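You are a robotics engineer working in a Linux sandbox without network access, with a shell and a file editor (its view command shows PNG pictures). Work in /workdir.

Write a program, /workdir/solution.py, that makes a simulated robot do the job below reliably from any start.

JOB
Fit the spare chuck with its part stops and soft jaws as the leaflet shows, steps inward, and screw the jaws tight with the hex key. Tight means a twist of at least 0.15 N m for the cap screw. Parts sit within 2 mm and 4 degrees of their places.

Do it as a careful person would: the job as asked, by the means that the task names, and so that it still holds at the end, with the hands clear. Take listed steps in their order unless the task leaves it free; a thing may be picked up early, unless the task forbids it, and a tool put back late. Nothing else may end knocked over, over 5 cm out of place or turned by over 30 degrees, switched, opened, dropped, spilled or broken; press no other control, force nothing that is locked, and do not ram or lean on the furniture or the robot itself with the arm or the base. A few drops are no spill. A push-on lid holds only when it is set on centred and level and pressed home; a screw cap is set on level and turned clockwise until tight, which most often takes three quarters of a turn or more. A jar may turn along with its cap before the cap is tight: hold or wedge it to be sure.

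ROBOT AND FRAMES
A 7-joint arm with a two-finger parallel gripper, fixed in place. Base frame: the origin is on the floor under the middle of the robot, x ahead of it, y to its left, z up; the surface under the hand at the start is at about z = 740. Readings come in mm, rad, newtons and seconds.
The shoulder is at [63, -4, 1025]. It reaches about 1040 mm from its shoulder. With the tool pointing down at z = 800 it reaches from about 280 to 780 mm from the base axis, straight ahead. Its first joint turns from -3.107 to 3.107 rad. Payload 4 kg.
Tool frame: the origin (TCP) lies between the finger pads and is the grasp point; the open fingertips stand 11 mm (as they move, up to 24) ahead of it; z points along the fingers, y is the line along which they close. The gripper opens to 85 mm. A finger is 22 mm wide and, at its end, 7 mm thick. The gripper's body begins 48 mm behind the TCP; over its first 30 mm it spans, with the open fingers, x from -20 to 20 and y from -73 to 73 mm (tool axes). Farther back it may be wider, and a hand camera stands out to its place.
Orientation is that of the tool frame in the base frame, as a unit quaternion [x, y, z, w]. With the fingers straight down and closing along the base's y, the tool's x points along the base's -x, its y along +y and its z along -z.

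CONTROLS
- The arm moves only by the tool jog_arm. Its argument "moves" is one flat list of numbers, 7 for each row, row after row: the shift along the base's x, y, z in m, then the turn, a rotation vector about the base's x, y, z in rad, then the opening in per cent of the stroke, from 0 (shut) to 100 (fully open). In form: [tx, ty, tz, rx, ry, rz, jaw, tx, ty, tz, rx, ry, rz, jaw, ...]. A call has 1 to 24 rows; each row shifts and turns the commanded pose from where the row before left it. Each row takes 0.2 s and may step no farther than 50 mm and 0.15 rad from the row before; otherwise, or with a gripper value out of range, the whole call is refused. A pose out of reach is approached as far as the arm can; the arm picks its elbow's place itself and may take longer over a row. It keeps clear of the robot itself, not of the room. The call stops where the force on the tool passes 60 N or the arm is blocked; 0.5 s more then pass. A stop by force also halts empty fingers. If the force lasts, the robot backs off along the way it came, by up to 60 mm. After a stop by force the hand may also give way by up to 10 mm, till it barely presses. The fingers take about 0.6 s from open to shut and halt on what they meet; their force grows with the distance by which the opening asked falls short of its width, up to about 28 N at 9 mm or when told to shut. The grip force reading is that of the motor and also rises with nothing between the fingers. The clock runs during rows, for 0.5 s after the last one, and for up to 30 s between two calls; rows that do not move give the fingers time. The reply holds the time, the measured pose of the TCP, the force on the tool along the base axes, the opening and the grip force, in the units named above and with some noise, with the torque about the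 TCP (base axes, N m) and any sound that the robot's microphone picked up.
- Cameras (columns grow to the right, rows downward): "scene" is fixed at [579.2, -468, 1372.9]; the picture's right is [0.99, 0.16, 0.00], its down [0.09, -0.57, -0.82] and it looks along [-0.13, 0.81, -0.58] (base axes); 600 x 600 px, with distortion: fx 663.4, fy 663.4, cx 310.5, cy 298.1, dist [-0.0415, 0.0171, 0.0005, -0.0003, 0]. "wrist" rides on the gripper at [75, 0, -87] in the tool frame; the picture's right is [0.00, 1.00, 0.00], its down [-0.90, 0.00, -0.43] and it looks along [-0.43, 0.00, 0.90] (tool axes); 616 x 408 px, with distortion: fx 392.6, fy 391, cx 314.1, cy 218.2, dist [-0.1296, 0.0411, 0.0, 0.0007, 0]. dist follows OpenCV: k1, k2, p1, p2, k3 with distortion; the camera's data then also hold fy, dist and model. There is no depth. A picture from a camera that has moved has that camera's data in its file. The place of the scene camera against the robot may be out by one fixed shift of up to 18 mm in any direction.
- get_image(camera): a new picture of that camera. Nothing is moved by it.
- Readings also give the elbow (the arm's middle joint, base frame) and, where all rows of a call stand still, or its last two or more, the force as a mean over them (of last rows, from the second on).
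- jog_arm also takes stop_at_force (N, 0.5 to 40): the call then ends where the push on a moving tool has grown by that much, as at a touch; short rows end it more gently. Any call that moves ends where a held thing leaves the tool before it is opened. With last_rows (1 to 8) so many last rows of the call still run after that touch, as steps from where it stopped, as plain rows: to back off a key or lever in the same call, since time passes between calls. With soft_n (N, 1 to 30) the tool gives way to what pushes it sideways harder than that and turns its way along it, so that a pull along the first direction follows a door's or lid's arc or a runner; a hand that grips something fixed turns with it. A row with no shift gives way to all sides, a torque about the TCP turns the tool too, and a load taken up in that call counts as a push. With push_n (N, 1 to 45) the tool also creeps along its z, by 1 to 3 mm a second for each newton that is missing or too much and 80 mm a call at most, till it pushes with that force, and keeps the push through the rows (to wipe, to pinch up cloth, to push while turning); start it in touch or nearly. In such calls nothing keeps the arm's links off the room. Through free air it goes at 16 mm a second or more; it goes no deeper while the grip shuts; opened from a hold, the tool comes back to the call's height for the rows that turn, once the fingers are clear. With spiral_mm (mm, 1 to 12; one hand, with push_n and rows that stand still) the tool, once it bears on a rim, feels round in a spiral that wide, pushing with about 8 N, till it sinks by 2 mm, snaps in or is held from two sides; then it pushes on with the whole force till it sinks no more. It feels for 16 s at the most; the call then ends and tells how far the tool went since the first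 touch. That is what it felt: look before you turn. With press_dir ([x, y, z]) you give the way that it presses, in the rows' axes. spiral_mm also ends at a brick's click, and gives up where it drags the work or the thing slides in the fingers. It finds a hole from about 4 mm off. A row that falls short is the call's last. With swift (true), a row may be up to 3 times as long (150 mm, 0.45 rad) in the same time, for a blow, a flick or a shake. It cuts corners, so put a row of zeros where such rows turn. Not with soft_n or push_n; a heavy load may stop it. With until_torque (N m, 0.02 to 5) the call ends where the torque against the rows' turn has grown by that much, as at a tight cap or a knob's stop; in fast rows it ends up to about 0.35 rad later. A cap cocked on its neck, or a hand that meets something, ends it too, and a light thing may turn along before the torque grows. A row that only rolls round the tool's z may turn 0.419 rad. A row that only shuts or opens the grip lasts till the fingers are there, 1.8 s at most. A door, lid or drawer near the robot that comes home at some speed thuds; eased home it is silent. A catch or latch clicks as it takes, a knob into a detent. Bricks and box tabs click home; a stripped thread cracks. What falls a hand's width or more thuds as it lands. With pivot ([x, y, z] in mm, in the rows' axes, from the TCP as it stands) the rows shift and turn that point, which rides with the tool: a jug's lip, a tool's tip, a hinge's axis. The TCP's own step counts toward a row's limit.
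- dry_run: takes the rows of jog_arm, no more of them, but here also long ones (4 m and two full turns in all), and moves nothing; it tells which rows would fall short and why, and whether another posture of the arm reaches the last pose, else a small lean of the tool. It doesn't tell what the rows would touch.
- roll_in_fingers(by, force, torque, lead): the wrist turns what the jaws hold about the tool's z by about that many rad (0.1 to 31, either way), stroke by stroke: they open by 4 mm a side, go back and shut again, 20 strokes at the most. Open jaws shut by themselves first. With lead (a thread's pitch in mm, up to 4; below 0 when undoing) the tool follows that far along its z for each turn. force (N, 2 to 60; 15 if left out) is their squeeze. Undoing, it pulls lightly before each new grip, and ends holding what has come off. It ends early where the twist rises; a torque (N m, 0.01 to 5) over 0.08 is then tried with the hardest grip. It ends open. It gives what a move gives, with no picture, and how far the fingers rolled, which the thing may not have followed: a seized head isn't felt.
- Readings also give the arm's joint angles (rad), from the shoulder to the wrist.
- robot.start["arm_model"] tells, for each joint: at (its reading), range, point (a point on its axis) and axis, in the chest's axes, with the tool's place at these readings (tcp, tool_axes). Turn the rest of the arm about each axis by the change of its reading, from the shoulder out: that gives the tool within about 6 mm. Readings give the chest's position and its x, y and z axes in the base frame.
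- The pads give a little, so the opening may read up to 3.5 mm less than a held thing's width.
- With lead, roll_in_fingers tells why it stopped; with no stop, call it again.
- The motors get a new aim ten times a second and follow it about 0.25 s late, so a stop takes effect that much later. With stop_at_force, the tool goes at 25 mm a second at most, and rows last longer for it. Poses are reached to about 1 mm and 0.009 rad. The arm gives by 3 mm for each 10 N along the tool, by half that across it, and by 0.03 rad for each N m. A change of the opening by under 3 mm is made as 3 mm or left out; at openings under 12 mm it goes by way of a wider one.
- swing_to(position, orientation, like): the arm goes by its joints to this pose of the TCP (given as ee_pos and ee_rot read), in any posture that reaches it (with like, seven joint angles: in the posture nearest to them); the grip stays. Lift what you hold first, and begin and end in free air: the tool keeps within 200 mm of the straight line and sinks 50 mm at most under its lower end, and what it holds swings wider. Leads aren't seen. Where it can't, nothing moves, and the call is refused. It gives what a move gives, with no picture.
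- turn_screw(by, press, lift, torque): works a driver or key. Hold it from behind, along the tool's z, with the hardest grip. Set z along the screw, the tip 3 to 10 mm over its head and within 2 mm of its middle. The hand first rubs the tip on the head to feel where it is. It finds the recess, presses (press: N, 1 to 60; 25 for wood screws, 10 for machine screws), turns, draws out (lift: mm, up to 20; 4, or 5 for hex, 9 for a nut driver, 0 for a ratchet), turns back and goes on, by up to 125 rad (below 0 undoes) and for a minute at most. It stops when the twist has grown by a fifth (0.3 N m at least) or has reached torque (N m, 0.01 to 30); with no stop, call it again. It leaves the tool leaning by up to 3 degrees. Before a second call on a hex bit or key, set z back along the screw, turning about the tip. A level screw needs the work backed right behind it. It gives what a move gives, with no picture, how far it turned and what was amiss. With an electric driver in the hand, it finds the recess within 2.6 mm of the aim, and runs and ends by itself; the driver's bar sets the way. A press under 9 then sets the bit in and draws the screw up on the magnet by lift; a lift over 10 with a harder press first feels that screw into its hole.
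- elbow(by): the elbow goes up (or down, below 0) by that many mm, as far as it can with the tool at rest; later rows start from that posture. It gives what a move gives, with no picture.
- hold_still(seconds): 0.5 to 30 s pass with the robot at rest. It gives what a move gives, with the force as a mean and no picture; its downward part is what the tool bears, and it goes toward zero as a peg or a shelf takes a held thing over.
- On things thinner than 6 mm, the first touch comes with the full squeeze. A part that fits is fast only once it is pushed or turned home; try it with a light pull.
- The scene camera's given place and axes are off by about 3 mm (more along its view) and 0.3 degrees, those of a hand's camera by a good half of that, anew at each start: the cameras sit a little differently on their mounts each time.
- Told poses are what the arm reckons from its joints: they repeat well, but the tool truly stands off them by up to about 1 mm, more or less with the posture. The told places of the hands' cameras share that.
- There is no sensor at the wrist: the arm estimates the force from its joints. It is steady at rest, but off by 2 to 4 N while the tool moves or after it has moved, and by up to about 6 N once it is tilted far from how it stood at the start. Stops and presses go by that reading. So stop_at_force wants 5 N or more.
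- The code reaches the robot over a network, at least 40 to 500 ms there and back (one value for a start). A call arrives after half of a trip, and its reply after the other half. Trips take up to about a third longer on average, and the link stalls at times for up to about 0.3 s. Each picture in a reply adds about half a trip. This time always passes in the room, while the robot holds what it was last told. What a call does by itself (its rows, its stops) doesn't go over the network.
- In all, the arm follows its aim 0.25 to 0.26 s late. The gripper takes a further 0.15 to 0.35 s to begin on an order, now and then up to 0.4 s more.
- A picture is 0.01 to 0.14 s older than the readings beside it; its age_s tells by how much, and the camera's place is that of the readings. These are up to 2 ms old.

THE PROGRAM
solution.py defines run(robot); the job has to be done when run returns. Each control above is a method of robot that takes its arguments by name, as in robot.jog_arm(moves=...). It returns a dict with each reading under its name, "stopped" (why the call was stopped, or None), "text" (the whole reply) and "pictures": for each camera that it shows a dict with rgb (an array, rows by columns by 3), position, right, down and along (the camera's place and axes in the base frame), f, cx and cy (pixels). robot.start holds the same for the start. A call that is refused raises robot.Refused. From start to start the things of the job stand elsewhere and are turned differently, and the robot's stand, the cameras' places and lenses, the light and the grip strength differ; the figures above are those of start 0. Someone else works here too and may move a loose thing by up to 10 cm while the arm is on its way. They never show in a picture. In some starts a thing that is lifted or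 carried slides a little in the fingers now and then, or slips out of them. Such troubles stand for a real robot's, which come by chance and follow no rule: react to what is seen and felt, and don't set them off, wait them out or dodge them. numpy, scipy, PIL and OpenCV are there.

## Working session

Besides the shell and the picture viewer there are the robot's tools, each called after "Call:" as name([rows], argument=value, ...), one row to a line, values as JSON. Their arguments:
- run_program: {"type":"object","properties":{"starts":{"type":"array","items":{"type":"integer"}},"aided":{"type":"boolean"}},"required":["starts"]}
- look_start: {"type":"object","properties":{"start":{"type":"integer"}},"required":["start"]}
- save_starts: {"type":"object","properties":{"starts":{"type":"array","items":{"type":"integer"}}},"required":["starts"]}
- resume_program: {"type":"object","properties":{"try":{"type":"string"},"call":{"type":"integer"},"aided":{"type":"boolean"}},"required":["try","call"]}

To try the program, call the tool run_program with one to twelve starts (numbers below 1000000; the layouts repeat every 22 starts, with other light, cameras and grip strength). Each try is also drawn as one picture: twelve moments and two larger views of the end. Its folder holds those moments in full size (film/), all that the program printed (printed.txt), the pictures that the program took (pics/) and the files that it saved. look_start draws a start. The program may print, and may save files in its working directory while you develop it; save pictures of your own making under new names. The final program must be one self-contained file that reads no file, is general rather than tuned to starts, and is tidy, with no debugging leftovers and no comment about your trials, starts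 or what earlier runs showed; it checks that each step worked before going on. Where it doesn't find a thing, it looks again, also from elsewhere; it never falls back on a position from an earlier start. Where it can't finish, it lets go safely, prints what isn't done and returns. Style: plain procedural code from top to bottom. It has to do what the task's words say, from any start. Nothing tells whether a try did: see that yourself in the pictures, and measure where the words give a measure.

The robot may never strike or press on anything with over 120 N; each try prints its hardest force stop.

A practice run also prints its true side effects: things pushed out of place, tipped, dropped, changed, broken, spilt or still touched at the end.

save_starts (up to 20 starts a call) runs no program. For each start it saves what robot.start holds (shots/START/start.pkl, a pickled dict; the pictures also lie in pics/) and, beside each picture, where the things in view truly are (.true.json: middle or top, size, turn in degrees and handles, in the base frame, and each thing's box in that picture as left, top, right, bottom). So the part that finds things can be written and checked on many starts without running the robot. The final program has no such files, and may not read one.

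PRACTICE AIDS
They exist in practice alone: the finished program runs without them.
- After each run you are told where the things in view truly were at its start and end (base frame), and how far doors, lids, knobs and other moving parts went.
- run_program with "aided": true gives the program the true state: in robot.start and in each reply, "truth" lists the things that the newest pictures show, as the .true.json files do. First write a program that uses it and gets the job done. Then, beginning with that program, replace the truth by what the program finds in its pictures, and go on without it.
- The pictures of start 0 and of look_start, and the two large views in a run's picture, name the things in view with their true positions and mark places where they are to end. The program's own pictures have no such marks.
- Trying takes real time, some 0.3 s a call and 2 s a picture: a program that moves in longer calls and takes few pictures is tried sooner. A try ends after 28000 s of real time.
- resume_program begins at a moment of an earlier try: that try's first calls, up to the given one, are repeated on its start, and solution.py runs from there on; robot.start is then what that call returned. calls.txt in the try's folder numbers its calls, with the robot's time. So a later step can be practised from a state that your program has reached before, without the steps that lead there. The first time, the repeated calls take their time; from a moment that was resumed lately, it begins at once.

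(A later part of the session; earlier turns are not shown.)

```bash
cd /workdir; cat dev/p2_vision.py dev/p3_find.py
```

```text
# ---------------------------------------------------------------- pictures

MOUNT = frame([75, 0, -87], np.array([[0, -0.9023, -0.4311], [1, 0, 0], [0, -0.4311, 0.9023]]))
LAYER_SCALE = 4096
# For each colour: the layers in which its outline is sought, with the weights of a rise and a fall outward.
CONTRASTS = {'black': [('grey', 1, 0.8)], 'bright': [('tan', 1, 0), ('grey', 0.3, 0.6)],
             'red': [('unred', 1, 0)], 'blue': [('tan', 1, 0)]}
COLOURS = {'stop': ('black', 'black'), 'screw': ('black', 'black'), 'jaw': ('bright', 'bright'), 'key': ('black', 'red'),
           'key block': ('blue',), 'stop block': ('blue',), 'screw block': ('blue',)}


def project(pic, points, pose=None):
    pose = pic['pose'] if pose is None else pose
    q = (points - pose[:3, 3]) @ pose[:3, :3]
    depth = np.maximum(q[..., 2], 1.0)
    x, y = np.clip(q[..., 0] / depth, -3, 3), np.clip(q[..., 1] / depth, -3, 3)
    k1, k2, p1, p2, k3 = pic['dist']
    r2 = np.minimum(x * x + y * y, 1.5)
    bend = 1 + r2 * (k1 + r2 * (k2 + r2 * k3))
    bent = [x * bend + 2 * p1 * x * y + p2 * (r2 + 2 * x * x), y * bend + p1 * (r2 + 2 * y * y) + 2 * p2 * x * y]
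    return np.stack(bent, -1) * pic['focus'] + pic['centre']


def sample(layer, uv):
    if uv.size == 0:
        return np.zeros(uv.shape[:-1])
    grid = uv.astype(np.float32).reshape(len(uv), -1, 2)
    return cv2.remap(layer, grid, None, cv2.INTER_LINEAR).reshape(uv.shape[:-1]) / np.float32(LAYER_SCALE)


def blur(layer, sigma):
    return cv2.GaussianBlur(layer, (0, 0), sigma)


def paint_hull(layer, uv, value):
    cv2.fillConvexPoly(layer, cv2.convexHull(np.round(uv * 16).astype(np.int32)), value, shift=4)


def develop(shot, trim=np.eye(4), opening=None):
    """A camera's picture with its pose and lens, and colour layers measured against the bare table."""
    u, _, vt = np.linalg.svd(np.c_[shot['right'], shot['down'], shot['along']])
    told = frame(shot['position'], u @ vt)
    pic = {'told': told, 'pose': told @ trim, 'focus': np.array([shot['f'], shot.get('fy', shot['f'])]),
           'centre': np.array([shot['cx'], shot['cy']]), 'dist': shot.get('dist', [0] * 5)}
    rgb = np.asarray(shot['rgb'], np.float32)
    clear = np.zeros(rgb.shape[:2], np.float32)
    clear[3:-3, 3:-3] = 1
    if opening is not None:
        for part in finger_parts(opening):
            paint_hull(clear, project(pic, corners(part), MOUNT @ trim), 0)
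        clear = cv2.erode(clear, np.ones((7, 7)))
    soft = blur(rgb, 0.7)
    logs, light = np.log(soft + 6), np.log(soft.mean(2) + 6)
    warm, rosy = logs[..., 0] - logs[..., 2], logs[..., 0] - logs[..., 1]
    wood = (warm > 0.3) & (warm < 0.9) & (rosy > 0.08) & (rosy < 0.45) & (light > 4)
    usual = [np.median(a[wood]) for a in (light, warm, rosy)] if wood.sum() > 2000 else [4.95, 0.5, 0.22]
    shade, warm, rosy = light - usual[0], warm - usual[1], rosy - usual[2]
    level = np.exp(usual[0])
    cold, dark = ramp(-warm, 0.15, 0.33), ramp(-shade, 0.65, 1.05)
    blue, red = ramp(-warm, 0.8, 1.05), ramp(rosy, 0.25, 0.5)
    plain = (1 - blue) * (1 - red)
    layers = {'open': clear, 'shade': shade, 'warm': warm, 'grey': rgb.mean(2) / level, 'blue': blue, 'red': red,
              'tan': (soft[..., 0] * np.exp(-usual[1]) - soft[..., 2]) / level * 1.5,
              'unred': (soft[..., 1] - soft[..., 0] * np.exp(-usual[2])) / level,
              'wood': (1 - cold) * (1 - dark) * plain * clear,
              'black': np.maximum(cold, dark) * plain * ramp(-shade, -0.1, 0.3) * clear,
              'bright': cold * plain * ramp(shade, -0.7, -0.35),
              'handle': cv2.dilate(blur(red, 1.0), np.ones((3, 3)))}
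    return dict(pic, **{name: (layer * LAYER_SCALE).astype(np.int16) for name, layer in layers.items()})


def trace(pic, contrasts, uv, normals, reach):
    """The steepest step along each normal within reach pixels: its offset and its height."""
    steps = np.arange(-reach - 1, reach + 1.01, 0.5)
    line = uv[:, None] + steps[:, None] * normals[:, None]
    side = (normals @ [[0, 1], [-1, 0]])[:, None]
    rise = 0
    for layer, up, down in contrasts:
        profile = sum(sample(pic[layer], line + k * side) for k in (-1, 0, 1)) / 3
        change = profile[:, 2:] - profile[:, :-2]
        rise = rise + np.maximum(up * change, -down * change)
    k = (rise * (1 - 0.4 * (steps[1:-1] / reach) ** 2))[:, 1:-1].argmax(1) + 1
    before, peak, after = (rise[np.arange(len(k)), k + i] for i in (-1, 0, 1))
    between = np.clip(0.25 * (before - after) / np.minimum(before - 2 * peak + after, -1e-6), -0.5, 0.5)
    return steps[k + 1] + between, peak


def in_sight(pic, points, solid):
    """Which points lie in the picture, with neither a finger nor one of these solids before them."""
    if len(points) == 0:
        return np.zeros(0, bool)
    ways = unit(pic['pose'][:3, 3] - points)[:, None] * np.r_[4:40:4, 40:110:9][:, None] + points[:, None]
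    blocked = distance(solid, ways.reshape(-1, 3)).reshape(len(points), -1).min(1) < 0.8
    return (sample(pic['open'], project(pic, points)) > 0.99) & ~blocked


def outline(pic, thing):
    """For each part, points on the thing's outline (of a box: on its upper face) and their outward normals."""
    hulls = []
    for part in SHAPES[thing['kind']]:
        points = apply(thing['T'], corners(part))
        if part[0] == BOX:
            points = points[np.argsort(points[:, 2])[4:]]
        uv = project(pic, points)
        order = cv2.convexHull(uv.astype(np.float32), clockwise=False, returnPoints=False).ravel()
        sides = np.roll(uv[order], -1, 0) - uv[order]
        hulls.append((points[order], uv[order], np.linalg.norm(sides, axis=1), unit(sides) @ [[0, -1], [1, 0]]))
    found = []
    for i, (points, uv, lengths, normals) in enumerate(hulls):
        ends = np.cumsum(lengths)
        along = np.arange(1.0, ends[-1], max(2.0, ends[-1] / 120))
        k = np.searchsorted(ends, along)
        back = ((ends[k] - along) / lengths[k])[:, None]
        spots = points[k] * back + np.roll(points, -1, 0)[k] * (1 - back)
        keep = np.full(len(spots), True)
        for _, other, _, outward in hulls[:i] + hulls[i + 1:]:
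            keep &= ((project(pic, spots)[:, None] - other) * outward).sum(2).max(1) > 1.0
        found.append((spots[keep], normals[k][keep]))
    return found


def edges(pic, thing, solid, reach):
    """A thing's visible edge points and what the picture shows at them."""
    if thing['kind'] == 'chuck':
        return chuck_marks(pic, thing['T'], solid, reach)
    rows, total = [], 0
    for (points, normals), colour in zip(outline(pic, thing), COLOURS[thing['kind']]):
        seen = in_sight(pic, points, solid)
        if colour != 'red':
            seen &= sample(pic['handle'], project(pic, points)) < 0.5
        points, normals, total = points[seen], normals[seen], total + len(seen)
        uv = project(pic, points)
        offset, rise = trace(pic, CONTRASTS[colour], uv, normals, reach)
        rows.append((points, normals, uv + offset[:, None] * normals, offset, rise, sample(pic[colour], uv - 2.5 * normals)))
    mark = dict(zip(('points', 'normals', 'uv', 'offset', 'rise', 'filled'), map(np.concatenate, zip(*rows))))
    return dict(mark, pic=pic, share=len(mark['points']) / max(total, 1))


def edge_misses(mark, points, pose=None):
    good = mark['rise'] > 0.035
    return ((project(mark['pic'], points[good], pose) - mark['uv'][good]) * mark['normals'][good]).sum(1)


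def fit(thing, pics, solid, spread, reaches, axes=None):
    """The thing moved onto its edges in the pictures. spread: how far it may shift and turn in the frame axes."""
    axes = frame(middle(thing)) if axes is None else axes
    first, change = thing['T'], np.zeros(6)

    def pose(x):
        return axes @ frame(x[:3], rot(x[3:])) @ inverse(axes) @ first

    for reach in reaches:
        marks = [edges(pic, thing, solid, reach) for pic in pics]
        undo = inverse(thing['T'])

        def misses(x):
            return np.concatenate([edge_misses(mark, apply(pose(x) @ undo, mark['points'])) for mark in marks])

        change = adjust(misses, np.array(spread) + 1e-6, max(reach / 5, 0.5), change)
        thing = dict(thing, T=pose(change))
    return thing


def agreement(thing, pics, solid):
    """How well the pictures show the thing there (0 to 1), and how many whole views of it they add up to."""
    marks = [edges(pic, thing, solid, 3) for pic in pics]
    offset, rise, filled = (np.concatenate([m[name] for m in marks]) for name in ('offset', 'rise', 'filled'))
    if len(offset) == 0:
        return 0.0, 0.0
    hits = ramp(rise, 0.02, 0.06) * ramp(-np.abs(offset), -2.0, -0.8)
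    return float(hits.mean() * ramp(filled.mean(), 0.2, 0.75)), sum(mark['share'] for mark in marks)


# ---------------------------------------------------------------- the chuck and the hand camera

def plan_grid(pic, area, z):
    """Where the cells of a level map at height z lie in the picture. area: x0, y0, cell size, columns, rows."""
    x0, y0, cell, columns, rows = area
    x, y = np.meshgrid(*[start + cell * np.arange(n, dtype=np.float32) for start, n in ((x0, columns), (y0, rows))])
    points = np.dstack([x, y, np.full(x.shape, z)]).astype(np.float32)
    return project(pic, points, pic['pose'].astype(np.float32)).astype(np.float32)


def peaks(score_at, turns, area, least, radius, most):
    """The best local maxima over the maps that score_at gives for these turns, as (score, x, y, turn)."""
    x0, y0, cell, columns, rows = area
    best, which = np.zeros((2, rows, columns), np.float32)
    for turn in turns:
        score = score_at(turn)
        which[score > best] = turn
        best = np.maximum(best, score)
    top = (best >= cv2.dilate(best, np.ones((2 * int(radius / cell) + 1,) * 2))) & (best > least)
    return sorted(((best[j, i], x0 + i * cell, y0 + j * cell, float(which[j, i])) for j, i in np.argwhere(top)),
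                  reverse=True)[:most]


def chuck_guesses(pic, z):
    """Poses at which the picture shows something like a bright face with three dark bars, the best first."""
    area = (-600.0, -1000.0, 2.5, 680, 800)
    uv = plan_grid(pic, area, z)
    seen = sample(pic['open'], uv) > 0.99
    if not seen.any():
        return []
    view = sample(pic['shade'], uv)
    view[~seen] = view[seen].mean()
    x, y = np.meshgrid(*[np.arange(-31, 32) * 2.5] * 2)
    ring = ((np.hypot(x, y) < 74) & (np.hypot(x, y) > 20)).astype(np.float32)
    ring /= ring.sum()
    contrast = np.sqrt(np.maximum(cv2.filter2D(view ** 2, -1, ring) - cv2.filter2D(view, -1, ring) ** 2, 0) + 0.01)

    def score_at(turn):
        face = np.ones(x.shape)
        for a in turn + np.arange(3) * 2 * np.pi / 3:
            u, w = x * np.cos(a) + y * np.sin(a), np.abs(y * np.cos(a) - x * np.sin(a))
            face[((u > 26) & (w < 14.5)) | (np.hypot(u + 35, w) < 5)] = 0
            face[((u > 27) & (u < 44) & (w < 4)) | ((u > 66) & (w < 14))] = 0.6
        face -= (face * ring).sum()
        return cv2.filter2D(view, -1, face * ring / np.sqrt((face ** 2 * ring).sum())) / contrast * seen

    return [frame([px, py, z], rot_z(turn))
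            for _, px, py, turn in peaks(score_at, np.radians(np.arange(0, 120, 6)), area, 0.35, 75, 4)]


def straight(a, b, outward, count, sign):
    """Edge model rows: point, direction along, direction outward, and whether outside is brighter."""
    share = (np.arange(count)[:, None] + 0.5) / count
    rest = np.r_[unit(np.subtract(b, a, dtype=float)), outward, sign]
    return np.c_[np.array(a) * (1 - share) + np.array(b) * share, np.tile(rest, (count, 1))]


def rectangle(x0, x1, y, z, counts, sign):
    return np.vstack([straight([x0 + 1.5, s * y, z], [x1 - 1.5, s * y, z], [0, s, 0], counts[0], sign) for s in (1, -1)]
                     + [straight([x, 1.5 - y, z], [x, y - 1.5, z], [s, 0, 0], counts[1], sign)
                        for x, s in ((x0, -1), (x1, 1))])


def arc(x, radius, z, turns, sign):
    out = np.c_[np.cos(turns), np.sin(turns), 0 * turns]
    return np.c_[out * radius + [x, 0, z], np.cross(UP, out), out, np.full(len(turns), sign)]


def chuck_edges():
    master = rectangle(26, 79, 15, 5.06, (16, 8), 1)
    third = np.vstack([arc(0, 80.1, -1.2, np.radians(np.linspace(20, 100, 24)), -1),
                       arc(-35.06, 5.26, -0.5, np.arange(12) * np.pi / 6, 1), master[master[:, 0] < 66],
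                       rectangle(27.4, 43.75, 3.73, 8.5, (7, 3), -1), rectangle(66.4, 73.85, 13.8, 8.5, (3, 12), -1)])
    return np.vstack([np.c_[third[:, :9] @ np.kron(np.eye(3), T[:3, :3].T), third[:, 9]] for T in THIRDS])


def open_finger_edges():
    x, tip, y, outer = 9.6, 9.6, 41.9, 50.2
    return np.vstack([row for s in (1, -1) for row in (
        straight([-8, s * y, tip], [8, s * y, tip], [0, 0, 1], 10, 1),
        straight([-x, s * y, tip - 3], [-x, s * y, tip - 25], [-1, 0, 0], 12, 1),
        straight([x, s * (y + 1.5), tip], [x, s * (outer - 1.5), tip], [0, 0, 1], 5, 1),
        straight([x, s * outer, tip - 2], [x, s * outer, tip - 9], [0, s, 0], 5, 1))])


def model_marks(pic, model, T, reach, pose=None):
    """What the picture shows at the rows of an edge model that stands at T."""
    points = apply(T, model[:, :3])
    uv = project(pic, points, pose)
    along, outward = (project(pic, points + 0.2 * model[:, k:k + 3] @ T[:3, :3].T, pose) - uv for k in (3, 6))
    normals = unit(along) @ [[0, 1], [-1, 0]]
    normals *= np.sign((normals * outward).sum(1) * model[:, 9])[:, None]
    offset, rise = trace(pic, [('grey', 1, 0)], uv, normals, reach)
    return {'pic': pic, 'points': points, 'normals': normals, 'uv': uv + offset[:, None] * normals,
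            'offset': offset, 'rise': rise, 'filled': np.ones(len(uv)), 'share': min(len(uv) / 100, 1)}


def chuck_marks(pic, chuck, solid, reach):
    """The chuck's edges whose side walls are hidden from the camera, and the rims of its holes."""
    model = chuck_edges()
    away = ((apply(inverse(chuck), pic['pose'][:3, 3]) - model[:, :3]) * model[:, 6:9]).sum(1) < 0
    usable = (away | (model[:, 2] == -0.5)) & in_sight(pic, apply(chuck, model[:, :3]), solid)
    return model_marks(pic, model[usable], chuck, reach)


def calibrate(chuck, trim, pics, reaches):
    """The chuck's pose and the hand camera's offset on its mount that best suit these pictures,
    which were taken with the fingers wide open."""
    for reach in reaches:
        for pic in pics:
            pic['pose'] = pic['told'] @ trim
        faces = [chuck_marks(pic, chuck, solids([]), reach) for pic in pics]
        fingers = [model_marks(pic, open_finger_edges(), np.eye(4), max(reach, 4), MOUNT @ trim) for pic in pics]
        start = np.r_[0, 0, 0, 0, trim[:3, 3], rot_vector(trim[:3, :3])]

        def poses(x):
            return chuck @ frame(x[:3], rot_z(x[3])), frame(x[4:7], rot(x[7:]))

        def misses(x):
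            T, offset = poses(x)
            motion = T @ inverse(chuck)
            return np.concatenate([edge_misses(m, apply(motion, m['points']), m['pic']['told'] @ offset) for m in faces]
                                  + [edge_misses(m, m['points'], MOUNT @ offset) for m in fingers])

        chuck, trim = poses(adjust(misses, [20, 20, 10, 0.1] + [1.5] * 3 + [0.002] * 3, max(reach / 4, 0.6), start))
    for pic in pics:
        pic['pose'] = pic['told'] @ trim
    return chuck, trim


def chuck_agreement(pic, chuck):
    mark = chuck_marks(pic, chuck, solids([]), 3)
    return ((mark['rise'] > 0.05) & (np.abs(mark['offset']) < 1.2)).sum() / max(len(mark['rise']), 100)


def square_to_plate(chuck, pics):
    """The chuck's pose turned by thirds so that its y runs through the lugs of its black plate."""
    spots = [(x, y, -49) for x in (-76, 76) for y in (-76, 76)] + [(x, y, -52) for x in (-8, 8) for y in (-102, 102)]

    def blackness(T):
        return sum(sample(pic['black'], project(pic, apply(T, spots))).sum() for pic in pics)

    return max((chuck @ third for third in THIRDS), key=blackness)


# ---------------------------------------------------------------- finding the things on the table

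LYING = {'stop': rot_y(np.pi / 2), 'screw': rot_y(np.radians(85.0)), 'key': rot_y(np.radians(86.5)) @ rot_z(np.pi / 2)}
ON_SIDE = rot([np.pi / 2, 0, 0])
# How each kind may rest: its turn, and the heights above the table of what it may rest on.
RESTS = {
    'key block': [(np.eye(3), [0])], 'stop block': [(np.eye(3), [0])], 'screw block': [(np.eye(3), [0])],
    'key': [(np.eye(3), [6])],
    'jaw': [(np.eye(3), [0, 12])],
    'stop': [(np.eye(3), [0, 9, 12]), (LYING['stop'], [0, 12])],
    'screw': [(np.eye(3), [0, 6, 12]), (LYING['screw'], [0, 12])],
}
BLOCKS = ['key block', 'stop block', 'screw block']
COUNTS = {'key block': 1, 'stop block': 1, 'screw block': 1, 'key': 1, 'jaw': 3, 'stop': 3, 'screw': 3}


def resting(kind, turn, spot):
    """A thing turned so, with its middle over the spot and its lowest point at the spot's height."""
    points = all_corners(kind) @ turn.T
    centre = (points.min(0) + points.max(0)) / 2
    return {'kind': kind, 'T': frame(spot - [centre[0], centre[1], points[:, 2].min()], turn)}


def area_round(points, margin, cell):
    low, high = np.min(points, 0)[:2] - margin, np.max(points, 0)[:2] + margin
    return (low[0], low[1], cell) + tuple(int(n) + 1 for n in (high - low) / cell)


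def edge_field(layers, floor):
    """Edge directions as doubled angles (complex), with a length near 1 on any clear edge."""
    slopes = [cv2.Scharr(a, -1, 1, 0) / 32 + 1j * cv2.Scharr(a, -1, 0, 1) / 32 for a in layers]
    return sum(g * g for g in slopes) / (sum(np.abs(g) ** 2 for g in slopes) + floor ** 2)


def plan_maps(pics, area, z, filling, known):
    """Edges and filling of the level plane at height z as the pictures show them on average."""
    field, filled, count = 0, 0, 0
    for pic in pics:
        clear = pic['open'].copy()
        for thing in known:
            for part in SHAPES[thing['kind']]:
                points = apply(thing['T'], corners(part))
                if points[:, 2].max() > z + 2 and thing['kind'] != 'leaflet':
                    paint_hull(clear, project(pic, np.maximum(points, [-np.inf, -np.inf, z])), 0)
        uv = plan_grid(pic, area, z)
        seen = (sample(clear, uv) > 0.99).astype(np.float32)
        field = field + seen * edge_field([sample(pic['shade'], uv), 1.3 * sample(pic['warm'], uv)], 0.05)
        filled, count = filled + seen * sample(pic[filling], uv), count + seen
    return field / np.maximum(count, 1.3), filled / np.maximum(count, 1.3)


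def stencil(thing, cell, size):
    """A thing seen from straight above, on a small map centred on the origin."""
    mask = np.zeros((4 * size, 4 * size), np.float32)
    for part in SHAPES[thing['kind']]:
        paint_hull(mask, apply(thing['T'], corners(part))[:, :2] * 4 / cell + 2 * size - 0.5, 1)
    return cv2.resize(mask, (size, size), interpolation=cv2.INTER_AREA)


def guesses(kind, turn, floor, pics, area, known):
    """Poses at which the pictures show something with the top view of this kind, resting so."""
    points = apply(resting(kind, turn, floor * UP)['T'], all_corners(kind))
    lying = kind in LYING and abs(turn[2, 2]) < 0.5
    field, filled = plan_maps(pics, area, points[:, 2].mean() if lying else points[:, 2].max(), COLOURS[kind][-1], known)
    size = 2 * int(np.hypot(*points[:, :2].T).max() / area[2]) + 7

    def score_at(yaw):
        mask = stencil(resting(kind, rot_z(yaw) @ turn, floor * UP), area[2], size)
        rim = edge_field([blur(mask, 0.7)], 0.3)
        edged = cv2.filter2D(field.real, -1, rim.real) + cv2.filter2D(field.imag, -1, rim.imag)
        return np.maximum(edged, 0) / np.abs(rim).sum() * cv2.filter2D(filled, -1, mask / mask.sum())

    yaws = np.arange(36 if lying else 1 if kind in ('stop', 'screw') else 18) * np.pi / 18
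    return [resting(kind, rot_z(yaw + flip) @ turn, np.array([x, y, floor]))
            for _, x, y, yaw in peaks(score_at, yaws, area, 0.13, 8, 2 * COUNTS[kind] + 2)
            for flip in ([0, np.pi] if kind == 'jaw' else [0])]


def clash(thing, solid):
    """How deep a thing reaches into the solids, leaving out the half that may stand in a hole."""
    points = np.vstack([skin(part, 6) for part in SHAPES[thing['kind']]])
    upper = points[points[:, 2] > points[:, 2].max() / 2]
    return -distance(solid, apply(thing['T'], np.vstack([upper, upper.mean(0)]))).min()


def on_table(job, points, margin=0.0):
    return all(cv2.pointPolygonTest(job['table'], (float(p[0]), float(p[1])), True) > margin
               for p in np.reshape(points, (-1, 3)))


def find(job, pics, kinds, area, known, rests=RESTS):
    """The things of these kinds that the pictures show in the area, besides the known ones."""
    solid = solids(known)
    seen = []
    for kind in kinds:
        for turn, floors in rests[kind]:
            for floor in floors:
                for thing in guesses(kind, turn, job['top'] + floor, pics, area, known):
                    foot = middle(thing) * FLAT + (job['top'] + floor) * UP
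                    borne = floor == 0 or kind == 'key' or distance(solid, foot[None])[0] < 6
                    if not borne or not on_table(job, foot) or clash(thing, solid) > 6:
                        continue
                    tilt = 0.03 if kind == 'key' else 0
                    thing = fit(thing, pics, solid, [4, 4, 0, tilt, tilt, 0.15], (6, 4, 3))
                    score, views = agreement(thing, pics, solid)
                    seen.append(dict(thing, score=score * min(1.0, 0.4 + 0.4 * views)))
    found = []
    for thing in sorted(seen, key=lambda t: -t['score']):
        count = sum(other['kind'] == thing['kind'] for other in known + found)
        if thing['score'] > 0.45 and count < COUNTS[thing['kind']] and clash(thing, solids(known + found)) < 2.5:
            found.append(thing)
    return found


def table_outline(pics, chuck, top):
    """The outline of the wooden top that the chuck stands on, as far as the pictures show it."""
    area = x0, y0, cell, _, _ = area_round([chuck[:3, 3]], 800, 5.0)
    grids = [(pic, plan_grid(pic, area, top)) for pic in pics]
    wood = sum(sample(pic['wood'], uv) for pic, uv in grids)
    wood /= np.maximum(sum(sample(pic['open'], uv) for pic, uv in grids), 0.9)
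    solid = cv2.morphologyEx((wood > 0.6).astype(np.uint8), cv2.MORPH_OPEN, np.ones((5, 5)))
    _, labels = cv2.connectedComponents(solid)
    middle_cell = int(800 / cell)
    near = labels[middle_cell - 40:middle_cell + 40, middle_cell - 40:middle_cell + 40]
    cells = np.argwhere(np.isin(labels, near[near > 0]))[:, ::-1]
    return cv2.convexHull((cells * cell + [x0, y0]).astype(np.float32))


def find_leaflet(pics, chuck, top):
    """A list with the leaflet's board, which leans back from a straight lower edge behind the chuck."""
    area = area_round([apply(chuck, [230, 0, 0])], 500, 4.0)
    grids = [(pic, plan_grid(pic, area, top)) for pic in pics]
    wood = np.max([sample(pic['wood'], uv) for pic, uv in grids], 0)
    board = np.max([sample(pic['open'], uv) for pic, uv in grids], 0) * (1 - 2 * wood)
    x, y = np.meshgrid(*[np.arange(-65, 66) * 4.0] * 2)

    def score_at(yaw):
        u, w = x * np.cos(yaw) + y * np.sin(yaw), np.abs(y * np.cos(yaw) - x * np.sin(yaw))
        band = ((np.abs(u) < 20) & (w < 240)) * np.where((u > 0) & (w < 210), 1.0, -1.0)
        score = np.minimum(*[cv2.filter2D(board, -1, band * side / side.sum()) for side in (band > 0, band < 0)])
        return (score + cv2.filter2D(board, -1, band / np.abs(band).sum())) / 2

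    yaws = bearing(chuck[:3, 0]) + np.radians(np.arange(-30, 31, 2))
    poses = [frame([px, py, top], rot_z(yaw) @ rot_y(0.52)) for _, px, py, yaw in peaks(score_at, yaws, area, 0.3, 60, 6)]
    return [{'kind': 'leaflet', 'T': T} for T in poses if 80 < apply(inverse(chuck), T[:3, 3])[0] < 380][:1]


def chuck_things(chuck):
    return [{'kind': 'chuck', 'T': chuck}] + [{'kind': 'master jaw', 'T': chuck @ third} for third in THIRDS]


def find_all(job, pics, known, points, margin):
    """All loose things within the margin of these points: the large ones first, as they hide the small ones."""
    found = []
    for kinds, cell in ((BLOCKS, 3.0), (['key', 'jaw'], 2.0), (['stop', 'screw'], 1.5)):
        found += find(job, pics, kinds, area_round(points, margin, cell), known + found)
    return found
```

```bash
cd /workdir; cat dev/p4_arm.py dev/p5_survey.py
```

```text
# ---------------------------------------------------------------- the arm's reach and room

SHOULDER = np.array([60.0, 0.0, 1025.0])
UPPER_ARM, FOREARM, HAND = 420.9, 314.4, 309.5
MAST = np.array([-56.0, 165.0])
REACH, FULL_OPENING = 729.0, 85.0


def tool_at(q):
    upper = rot_z(q[0]) @ rot_y(q[1])
    fore = upper @ rot_z(-q[2]) @ rot_y(q[3])
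    hand = fore @ rot_z(-q[4]) @ rot_y(q[5]) @ rot_z(np.pi - q[6])
    return frame(SHOULDER + upper @ [0, -11.8, UPPER_ARM] + fore @ [0, 12.8, FOREARM] + HAND * hand[:, 2], hand)


def span(T):
    """How far the wrist is from the shoulder."""
    return np.linalg.norm(backed(T, HAND)[:3, 3] - SHOULDER)


def outward(point):
    return bearing(point - SHOULDER)


def posture(T, near=None):
    """The easiest elbow-up joint angles for this tool pose, as (cost, angles); the cost is inf out of reach."""
    wrist, length = backed(T, HAND)[:3, 3] - SHOULDER, span(T)
    best = (np.inf, None)
    if not 270 < length < REACH:
        return best
    q4 = np.arccos((length ** 2 - UPPER_ARM ** 2 - FOREARM ** 2) / (2 * UPPER_ARM * FOREARM))
    along = wrist / length
    above = unit(UP - along * along[2])
    beside = np.array([-along[1], along[0], 0]) / np.hypot(along[0], along[1])
    lift = np.arcsin(FOREARM * np.sin(q4) / length)
    for swivel in (0, -0.25, 0.25, -0.5, 0.5, -0.8, 0.8):
        cost = abs(swivel) + max(length - 695, 0) / 25 + max(380 - length, 0) / 50
        if cost >= best[0]:
            break
        upper = along * np.cos(lift) + np.sin(lift) * (above * np.cos(swivel) + beside * np.sin(swivel))
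        q1, q2 = bearing(upper), np.arccos(upper[2])
        if upper[:2] @ along[:2] < 0:
            q1, q2 = wrap(q1 + np.pi), -q2
        A = rot_z(q1) @ rot_y(q2)
        q3 = -bearing(A.T @ (wrist - UPPER_ARM * upper))
        M = (A @ rot_z(-q3) @ rot_y(q4)).T @ T[:3, :3] @ rot_z(np.pi)
        q5, q6, q7 = -bearing(M[:, 2]), np.arccos(np.clip(M[2, 2], -1, 1)), -np.arctan2(M[2, 1], -M[2, 0])
        if abs(q5) > np.pi / 2:
            q5, q6, q7 = wrap(q5 + np.pi), -q6, wrap(q7 + np.pi)
        q = np.array([q1, q2, q3, q4, q5, q6, q7])
        elbow = UPPER_ARM * upper
        links = SHOULDER + np.vstack([np.linspace(0 * elbow, elbow, 8), np.linspace(elbow, wrist, 8)])
        if abs(q6) > 1.95 or abs(q7) > 2.85 or np.linalg.norm(links[:, :2] - MAST, axis=1).min() < 114:
            continue
        cost += 3 * max(0.35 - abs(q6), 0) + 2 * max(abs(q7) - 2.5, 0) + 0.3 * max(abs(q3) - 0.6, 0)
        cost += 0 if near is None else 0.7 * np.abs(q - near).max()
        if cost < best[0]:
            best = (cost, q)
    return best


@lru_cache(maxsize=None)
def hand_skin(opening):
    return np.vstack([skin(part, 4 if part[4] < 12 else 6) for part in finger_parts(opening)]
                     + [skin(part, 12) for part in HAND_BODY])


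def load_skin(kind, grip):
    return apply(grip, np.vstack([skin(part, 5) for part in SHAPES[kind]]))


def room(job, solid, T, points, boldness=1.0):
    """How far these points of a tool at T are from the solids, or from the table, which counts as boldness lower."""
    points = apply(T, points)
    height = points[:, 2].min() - job['top']
    return min(distance(solid, points).min(), height + boldness if height > 0.3 else 0.0)


def obstacles(job, but=None):
    return solids([thing for thing in job['things'] if thing is not but and thing is not job['held']])


# ---------------------------------------------------------------- moving

def tool_pose(job):
    return frame(job['reading']['ee_pos'], Rotation.from_quat(job['reading']['ee_rot']).as_matrix())


def order(job, control, **arguments):
    """Give the robot one order, keep its reading and make sure that what it held is still in its fingers."""
    reading = job['reading'] = getattr(job['robot'], control)(**arguments)
    held = job['held']
    if held is not None:
        held['T'] = tool_pose(job) @ held['grip']
        if abs(reading['gripper_width'] - held['width']) > 3.5:
            job.update(held=None, things=[thing for thing in job['things'] if thing is not held])
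            raise RuntimeError(f"the {held['kind']} slipped")
    return reading['stopped']


def follow(job, path, **options):
    """Jog through these poses, one a row, and keep track of the pose that the arm aims at. Tells why it stopped."""
    jaw = 100 * job['opening'] / FULL_OPENING
    for first in range(0, len(path), 24):
        poses = [job['aim']] + path[first:first + 24]
        rows = [np.r_[(b[:3, 3] - a[:3, 3]) / 1000, turn_between(a, b), jaw] for a, b in zip(poses, poses[1:])]
        job['aim'] = poses[-1]
        stopped = order(job, 'jog_arm', moves=np.ravel(rows).tolist(), **options)
        if stopped:
            here, passed = tool_pose(job), [T for a, b in zip(poses, poses[1:]) for T in line(a, b, 0.2, 0.005)]
            job['aim'] = min(passed, key=lambda T: apart_in_space(T, here) + 100 * np.linalg.norm(turn_between(T, here)))
            return stopped
    return None


def line(a, b, step, turn_step=0.1):
    """Poses in even steps from a to b."""
    shift, turn = b[:3, 3] - a[:3, 3], turn_between(a, b)
    count = int(max(np.linalg.norm(shift) / step, np.linalg.norm(turn) / turn_step)) + 1
    return [frame(a[:3, 3] + k / count * shift, rot(k / count * turn) @ a[:3, :3]) for k in range(1, count + 1)]


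def jog(job, goal, step=20.0):
    """Move the tool in a straight line through free air."""
    for _ in range(2):
        stopped = follow(job, line(job['aim'], goal, step) + [goal])
        miss = apart_in_space(tool_pose(job), goal)
        if stopped and miss > 8:
            job['aim'] = tool_pose(job)
            raise RuntimeError(f'the arm stopped: {stopped}')
        if miss < 1.8:
            return
        job['aim'] = tool_pose(job)


def feel(job, goal, force=7.0, step=3.0):
    """Move the tool slowly toward the goal until it touches something. Returns how far short it stays."""
    follow(job, line(job['aim'], goal, step) + [goal], stop_at_force=force)
    return apart_in_space(tool_pose(job), goal)


def set_fingers(job, opening):
    if opening != job['opening']:
        job['opening'] = opening
        follow(job, [job['aim']])


def raised(q, rise):
    """A posture like q with the tool higher, and nearer to the robot where the reach asks for that."""
    T = tool_at(q)
    for pull in range(0, 200, 25):
        higher = posture(shifted(T, rise * UP - pull * heading(outward(T[:3, 3]))), q)[1]
        if higher is not None:
            return higher
    return q


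def between(a, b, step):
    return list(np.linspace(a, b, int(np.abs(b - a).max() / step) + 2)[1:])


def route(job, end):
    """Postures that lead from the present one to end with the hand and its load clear of everything."""
    start, held, solid = np.array(job['reading']['joint angles']), job['held'], obstacles(job)
    points = hand_skin(round(job['reading']['gripper_width']))[::2]
    if held is not None:
        points = np.vstack([points, load_skin(held['kind'], held['grip'])])
    needed = min(22, *[room(job, solid, tool_at(q), points) - 2 for q in (start, end)])
    routes = []
    for rise in (0, 40, 90, 160, 240):
        stations = [start, raised(start, rise), raised(end, rise), end] if rise else [start, end]
        path = [q for a, b in zip(stations, stations[1:]) for q in between(a, b, 0.04)]
        routes.append((min(room(job, solid, tool_at(q), points) for q in path), stations))
        if routes[-1][0] >= needed:
            break
    gap, stations = max(routes, key=lambda r: r[0])
    if gap < min(needed, 5):
        raise RuntimeError('no clear way for the hand')
    return stations


def swings(stations, most_tilt):
    """The route cut into short swings."""
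    for a, b in zip(stations, stations[1:]):
        downs = np.array([tool_at(q)[2, :3] for q in np.linspace(a, b, 15)])
        tilt = np.linalg.norm(np.diff(downs, axis=0), axis=1).sum()
        yield from np.linspace(a, b, int(max(tilt / most_tilt, abs(b[0] - a[0]) / 0.8)) + 2)[1:]


def travel(job, goal):
    """Take the hand through free air to a pose that is itself in free air."""
    end = posture(goal)[1]
    if end is None:
        raise RuntimeError('out of reach')
    path = list(swings(route(job, end), 0.33 if job['held'] else 1.2))
    for q in path:
        T = goal if q is path[-1] else tool_at(q)
        before, job['aim'] = job['aim'], T
        try:
            if order(job, 'swing_to', position=T[:3, 3].tolist(), like=q.tolist(),
                     orientation=Rotation.from_matrix(T[:3, :3]).as_quat().tolist()):
                job['aim'] = tool_pose(job)
        except job['robot'].Refused:
            job['aim'] = before
        if job['aim'] is not T:
            jog(job, T, 30)


# ---------------------------------------------------------------- looking round

CAMERA_LEAN = np.arcsin(0.4311)
TABLE_HEIGHT = 740.0


def look(job):
    """A picture from the hand's camera, taken at rest."""
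    order(job, 'hold_still', seconds=0.5)
    shot = job['robot'].get_image(camera='wrist')['pictures']['wrist']
    return develop(shot, job['trim'], job['reading']['gripper_width'])


def look_at(job, target, away, yaw, slant=0.0):
    """A list with a picture of the target, taken as nearly as can be from that far away with its top toward yaw
    and its axis slanted that way from straight down; an empty one if the hand cannot get there."""
    options, solid = [], obstacles(job)
    for more in (0, -0.2, 0.2, -0.45, 0.45, 0.7):
        for turn in yaw + np.array([0, -0.5, 0.5, -1, 1, wrap(outward(target) - yaw)]):
            R = hand_axes(turn, CAMERA_LEAN + slant + more)
            T = frame(target - R @ (away * MOUNT[:3, 2] + MOUNT[:3, 3]), R)
            options.append((posture(T)[0] + 3 * abs(more) + abs(turn - yaw), T))
    for cost, T in sorted(options, key=lambda option: option[0]):
        if cost < np.inf and room(job, solid, T, hand_skin(FULL_OPENING)) > 30:
            travel(job, T)
            return [look(job)]
    return []


def locate_chuck(job):
    """The chuck's rough pose: suggested by the scene camera or sought all round, and confirmed from above."""
    face = job['top'] + CHUCK_HEIGHT
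    scene = develop(job['robot'].start['pictures']['scene'])
    spots = [T[:3, 3] for T in chuck_guesses(scene, face) if 250 < np.linalg.norm((T[:3, 3] - SHOULDER)[:2]) < 800]
    spots += [SHOULDER * FLAT + 540 * heading(a) + face * UP for a in (0, 0.6, 1.2, -0.6, -1.2, 0.3, 0.9, -0.3, -0.9)]
    for spot in spots:
        slant = np.arctan(max(np.linalg.norm((spot - SHOULDER)[:2]) - 480, 0) / 380)
        for pic in look_at(job, spot, 380 / np.cos(slant), outward(spot), slant):
            for guess in chuck_guesses(pic, face)[:2]:
                chuck, _ = calibrate(guess, job['trim'], [pic], (8, 5, 3))
                if chuck_agreement(pic, chuck) > 0.55:
                    pics = [pic] + look_at(job, chuck[:3, 3], 330, outward(chuck[:3, 3]))
                    return square_to_plate(calibrate(chuck, job['trim'], pics, (6, 4, 3))[0], pics)
    raise RuntimeError('the chuck was not found')


def sweep(job, chuck, depths, sides):
    """Pictures from above a grid of spots that is laid out in the chuck's frame."""
    spots = [apply(chuck, [x, y, -CHUCK_HEIGHT]) for k, x in enumerate(depths) for y in sides[::(-1) ** k]]
    return [pic for spot in spots for pic in look_at(job, spot, 360, bearing(chuck[:3, 0]))]


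def survey(job):
    """Find the chuck, calibrate the hand's camera on it, and find the table, the leaflet and all loose things."""
    set_fingers(job, FULL_OPENING)
    chuck = locate_chuck(job)
    pics = sweep(job, chuck, (85, -120), (420, 210, 0, -210, -420))
    job['things'] = find_leaflet(pics, chuck, job['top']) + chuck_things(chuck)
    views = [(260, 0, 0), (200, 1, 0), (220, 2, -CAMERA_LEAN), (220, 0, -CAMERA_LEAN), (220, -2, -CAMERA_LEAN)]
    close = [pic for away, turn, slant in views
             for pic in look_at(job, chuck[:3, 3], away, outward(chuck[:3, 3]) + turn, slant)]
    chuck, job['trim'] = calibrate(chuck, job['trim'], close + pics, (8, 6, 4, 2, 2))
    job['top'] = chuck[2, 3] - CHUCK_HEIGHT
    job['table'] = table_outline(pics, chuck, job['top'])
    job['things'] = chuck_things(chuck) + find_leaflet(pics, chuck, job['top'])
    job['chuck'] = job['things'][0]
    job['things'] += find_all(job, pics + close[:1], job['things'], job['table'][:, 0], 0)
    depths = [((job['table'][:, 0] - chuck[:2, 3]) @ chuck[:2, 0]).max() - 40, 260]
    depths += [apply(inverse(chuck), middle(thing))[0] + 110 for thing in job['things'] if thing['kind'] in COUNTS]
    job['things'].append({'kind': 'wall', 'T': chuck @ frame([max(depths), 0, -CHUCK_HEIGHT])})
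```

```bash
cd /workdir; cat dev/p6_plan.py
```

```text
# ---------------------------------------------------------------- choosing grips

STANDOFF, RISE = 70.0, 45.0
# Where each kind may be gripped: the point between the pads, its width there, a cost, and the headings of the tool's x.
ACROSS, BY_ENDS = [rot_z(0), rot_z(np.pi)], [rot_z(np.pi / 2), rot_z(-np.pi / 2)]
GRIP_POINTS = {
    'stop': [((0, 0, 31), 16, 0, ACROSS[:1]), ((0, 0, 20.5), 41, 4, [LYING['stop'].T @ R for R in BY_ENDS])],
    'screw': [((0, 0, 39), 13, 0, ACROSS[:1]), ((0, 0, 22), 7.4, 3.5, ACROSS[:1]),
              ((0, 0, 21.7), 44, 3, [LYING['screw'].T @ R for R in BY_ENDS])],
    'jaw': [((2, 0, 19), 26, 0, ACROSS), ((0, 0, 14), 56, 1.5, BY_ENDS)],
    'key': [((0, 0, 85.5), 16, 0, ACROSS), ((0, 0, 85.5), 70, 0.8, BY_ENDS)],
}
# Where that point may lie on the pads: along the tool's x, behind the fingertips, a cost.
PAD_SPOTS = [(0, 10, 0), (0, 5, 0.5), (7, 4, 0.7), (-7, 4, 0.7), (8.5, 2.5, 2), (-8.5, 2.5, 2)]
# For each block: what its holes take, their places along it, the height of their floors and their depth.
HOLES = {'key block': (['key'], [0], 6, 40), 'stop block': (['stop'], [-45.5, 0, 45.5], 9, 13),
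         'screw block': (['screw', 'key'], [-45.5, 0, 45.5], 6, 20)}
SPINS = np.array([frame(0, rot_z(k * np.pi / 12)) for k in range(24)])
TABLE = {'kind': 'table', 'T': np.eye(4)}


def make_hold(point, width, cost, turn, lean, x, back):
    tool = frame(point, turn @ hand_axes(0, lean)) @ frame([-x, 0, back - finger_tip(width)])
    return {'grip': inverse(tool), 'point': point, 'width': width, 'cost': cost}


@lru_cache(maxsize=None)
def holds(kind):
    """All ways to hold a thing of this kind. A hold's grip is the thing's pose in the tool frame."""
    every = [make_hold(point, width, cost + more, turn, lean, x, back) for point, width, cost, turns in GRIP_POINTS[kind]
             for turn in turns for lean in np.radians(np.arange(-150, 151, 15)) for x, back, more in PAD_SPOTS]
    return [hold for hold in every
            if distance(solids([{'kind': kind, 'T': hold['grip']}]), hand_skin(hold['width'] + 2)).min() > 0.5]


def driving_holds():
    """The holds on the ends of the key's handle, with its shaft along the tool's z and in the camera's view."""
    return [make_hold((0, 0, 85.5), 70, 0, turn, 0, 0, 26) for turn in BY_ENDS]


def tool_poses(kind, pose, hold):
    """The tool poses with level fingers that have this hold on a thing at that pose, each with a cost for its lean."""
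    poses = pose @ SPINS[:24 if kind in ('stop', 'screw') else 1] @ inverse(hold['grip'])
    poses = poses[(np.abs(poses[:, 2, 1]) < 0.3) & (poses[:, 2, 2] < 0.2)]
    return list(zip(3 * (1 + poses[:, 2, 2]) + 5 * np.abs(poses[:, 2, 1]), poses))


def best_stance(job, solid, poses, width, rise):
    """Of these tool poses, the best to come to along the fingers and to leave upward, or the other way round."""
    ranked = []
    for cost, T in poses:
        stations = (shifted(T, rise * UP), backed(T, STANDOFF), T)
        if all(span(station) < REACH for station in stations):
            ranked.append((cost + max(posture(station)[0] for station in stations), T))
    best = {'cost': np.inf}
    for cost, T in sorted(ranked, key=lambda option: option[0]):
        for extra in (14, 8):
            if cost + (14 - extra) / 20 >= best['cost']:
                break
            checks = [(T, width), (T, width + extra), (backed(T, 20), width + extra), (backed(T, 45), width + extra),
                      (backed(T, STANDOFF), width + extra), (shifted(T, 15 * UP), width), (shifted(T, rise * UP), width)]
            gap = np.inf
            for pose, opening in checks:
                gap = min(gap, room(job, solid, pose, hand_skin(opening), 7.0)) if gap > 1.5 else gap
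            total = cost + (14 - extra) / 20 + max(8 - gap, 0) ** 2 / 20
            if gap > 1.5 and total < best['cost']:
                best = {'cost': total, 'T': T, 'opening': min(width + extra, FULL_OPENING)}
    return best


def make_seat(anchor, pose, depth, release=None):
    """A place for a thing: it is let go at the pose release, after sinking that deep, and then rests at the pose."""
    undo = inverse(anchor['T'])
    return {'anchor': anchor, 'rest': undo @ pose, 'release': undo @ (pose if release is None else release), 'depth': depth}


def seat_pose(seat, which='rest'):
    return seat['anchor']['T'] @ seat[which]


def plan_move(job, solid, part, seat, choices, memo):
    """The best of these holds for taking the part to the seat, with the stances at both ends.
    Without a seat the part is only taken; a part in the hand keeps its hold."""
    ends = [] if part is job['held'] else [(part['T'], part['seat']['depth'] if part.get('seat') else 0)]
    ends += [] if seat is None else [(seat_pose(seat, 'release'), seat['depth'])]
    ranked = []
    for hold in [dict(part, cost=0)] if part is job['held'] else choices:
        poses = [tool_poses(part['kind'], pose, hold) for pose, _ in ends]
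        if all(poses):
            ranked.append((hold['cost'] + sum(min(cost for cost, _ in some) for some in poses), hold, poses))
    best = {'cost': np.inf}
    for least, hold, poses in sorted(ranked, key=lambda option: option[0]):
        if least >= best['cost']:
            break
        cost, stances = hold['cost'], []
        for (pose, depth), some in zip(ends, poses):
            name, rise = (pose.tobytes(), hold['grip'].tobytes()), max(RISE, depth + 22)
            if cost < best['cost']:
                if name not in memo:
                    memo[name] = dict(best_stance(job, solid, some, hold['width'], rise), rise=rise)
                cost, stances = cost + memo[name]['cost'], stances + [memo[name]]
        if cost < best['cost']:
            best = {'cost': cost, 'part': part, 'seat': seat, 'hold': hold, 'take': stances[0], 'put': stances[-1]}
    return best


def free_spots(job, solid, near, count):
    """Bare spots of the table within easy reach, as near as may be to that point."""
    disc = np.array([r * heading(a) for r in (0, 30, 60) for a in np.arange(12) * np.pi / 6]) + 8 * UP
    spots = [SHOULDER * FLAT + r * heading(a) + job['top'] * UP for r in range(380, 640, 30) for a in np.arange(-2, 2, 0.05)]
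    spots = [(np.linalg.norm(p - near) / 20 + abs(np.linalg.norm((p - SHOULDER)[:2]) - 480) / 15 - distance(solid, p + disc).min(), p)
             for p in spots if on_table(job, p, 70)]
    chosen = []
    for _, p in sorted(spots, key=lambda spot: spot[0]):
        if len(chosen) < count and distance(solid, p + disc).min() > 0 and all(np.linalg.norm(p - q) > 100 for q in chosen):
            chosen.append(p)
    return chosen


def holes(job, kind):
    """The holes in the blocks that take this kind: the block, the middle of the hole's floor, and its depth."""
    for block in job['things']:
        kinds, places, floor, depth = HOLES.get(block['kind'], ([], [], 0, 0))
        if kind in kinds:
            yield from ((block, apply(block['T'], [x, 0, floor]), depth) for x in places)


def hole_seats(block, hole, depth, kind):
    """The ways to stand a thing in a block's hole. The key is loose in a screw's, so it is leant toward the robot."""
    pivot, tilt = frame(hole + depth / 2 * UP), np.cross(heading(outward(hole)), UP)
    angles = (0.12, 0.05) if kind == 'key' and block['kind'] != 'key block' else (0, 0)
    rest, release = (pivot @ frame(0, rot(angle * tilt)) @ frame(-depth / 2 * UP) for angle in angles)
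    return [make_seat(block, rest @ spin, depth, release @ spin) for spin in SPINS[::2 if kind == 'key' else 24]]


def table_seats(job, solid, part, turns):
    return [make_seat(TABLE, resting(part['kind'], spin[:3, :3] @ turn, spot)['T'], 0)
            for spot in free_spots(job, solid, part['T'][:3, 3], 2) for turn in turns for spin in SPINS[::2]]


def stopovers(job, solid, part):
    """Seats where a part can wait for a new grip: empty holes in the blocks, or bare table."""
    kind, seats = part['kind'], []
    for block, hole, depth in holes(job, kind):
        if distance(solid, (hole + (depth + 10) * UP)[None])[0] > 8 and np.linalg.norm(hole - part['T'][:3, 3]) > 20:
            seats += hole_seats(block, hole, depth, kind)
    turns = {'jaw': [np.eye(3)] + [ON_SIDE] * int(part['T'][2, 2] < -0.5), 'screw': [LYING['screw']]}
    return seats + (table_seats(job, solid, part, turns[kind]) if kind in turns else [])


def plan_stopover(job, solid, part, seat, choices):
    """The best move to a stopover from which the part can go on to the seat in one of these holds."""
    best, memo = {'cost': np.inf}, {}
    for stopover in stopovers(job, solid, part):
        move = plan_move(job, solid, part, stopover, holds(part['kind']), memo)
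        if move['cost'] < best['cost']:
            waiting = {'kind': part['kind'], 'T': seat_pose(stopover), 'seat': stopover}
            move['cost'] += min(plan_move(job, solid, waiting, seat, choices, memo)['cost'], 30 - 10 * waiting['T'][2, 2])
            best = min(best, move, key=lambda m: m['cost'])
    return best


def plan_next(job, parts, seats, choices):
    """The next move toward having one of the parts on each of the seats."""
    memo, solid = {}, [obstacles(job, part) for part in parts]
    moves = [[plan_move(job, others, part, seat, choices, memo) for seat in seats] for part, others in zip(parts, solid)]
    costs = np.minimum([[move['cost'] for move in row] for row in moves], 12)
    pairs = sorted(zip(*linear_sum_assignment(costs)), key=lambda pair: costs[pair])
    i, k = pairs[0]
    if costs[i, k] < 6:
        return moves[i][k]
    detour = plan_stopover(job, solid[i], parts[i], seats[k], choices)
    move = moves[i][k] if moves[i][k]['cost'] < detour['cost'] + 2 else detour
    if move['cost'] == np.inf:
        raise RuntimeError(f"no way to grip the {parts[i]['kind']}")
    return move
```

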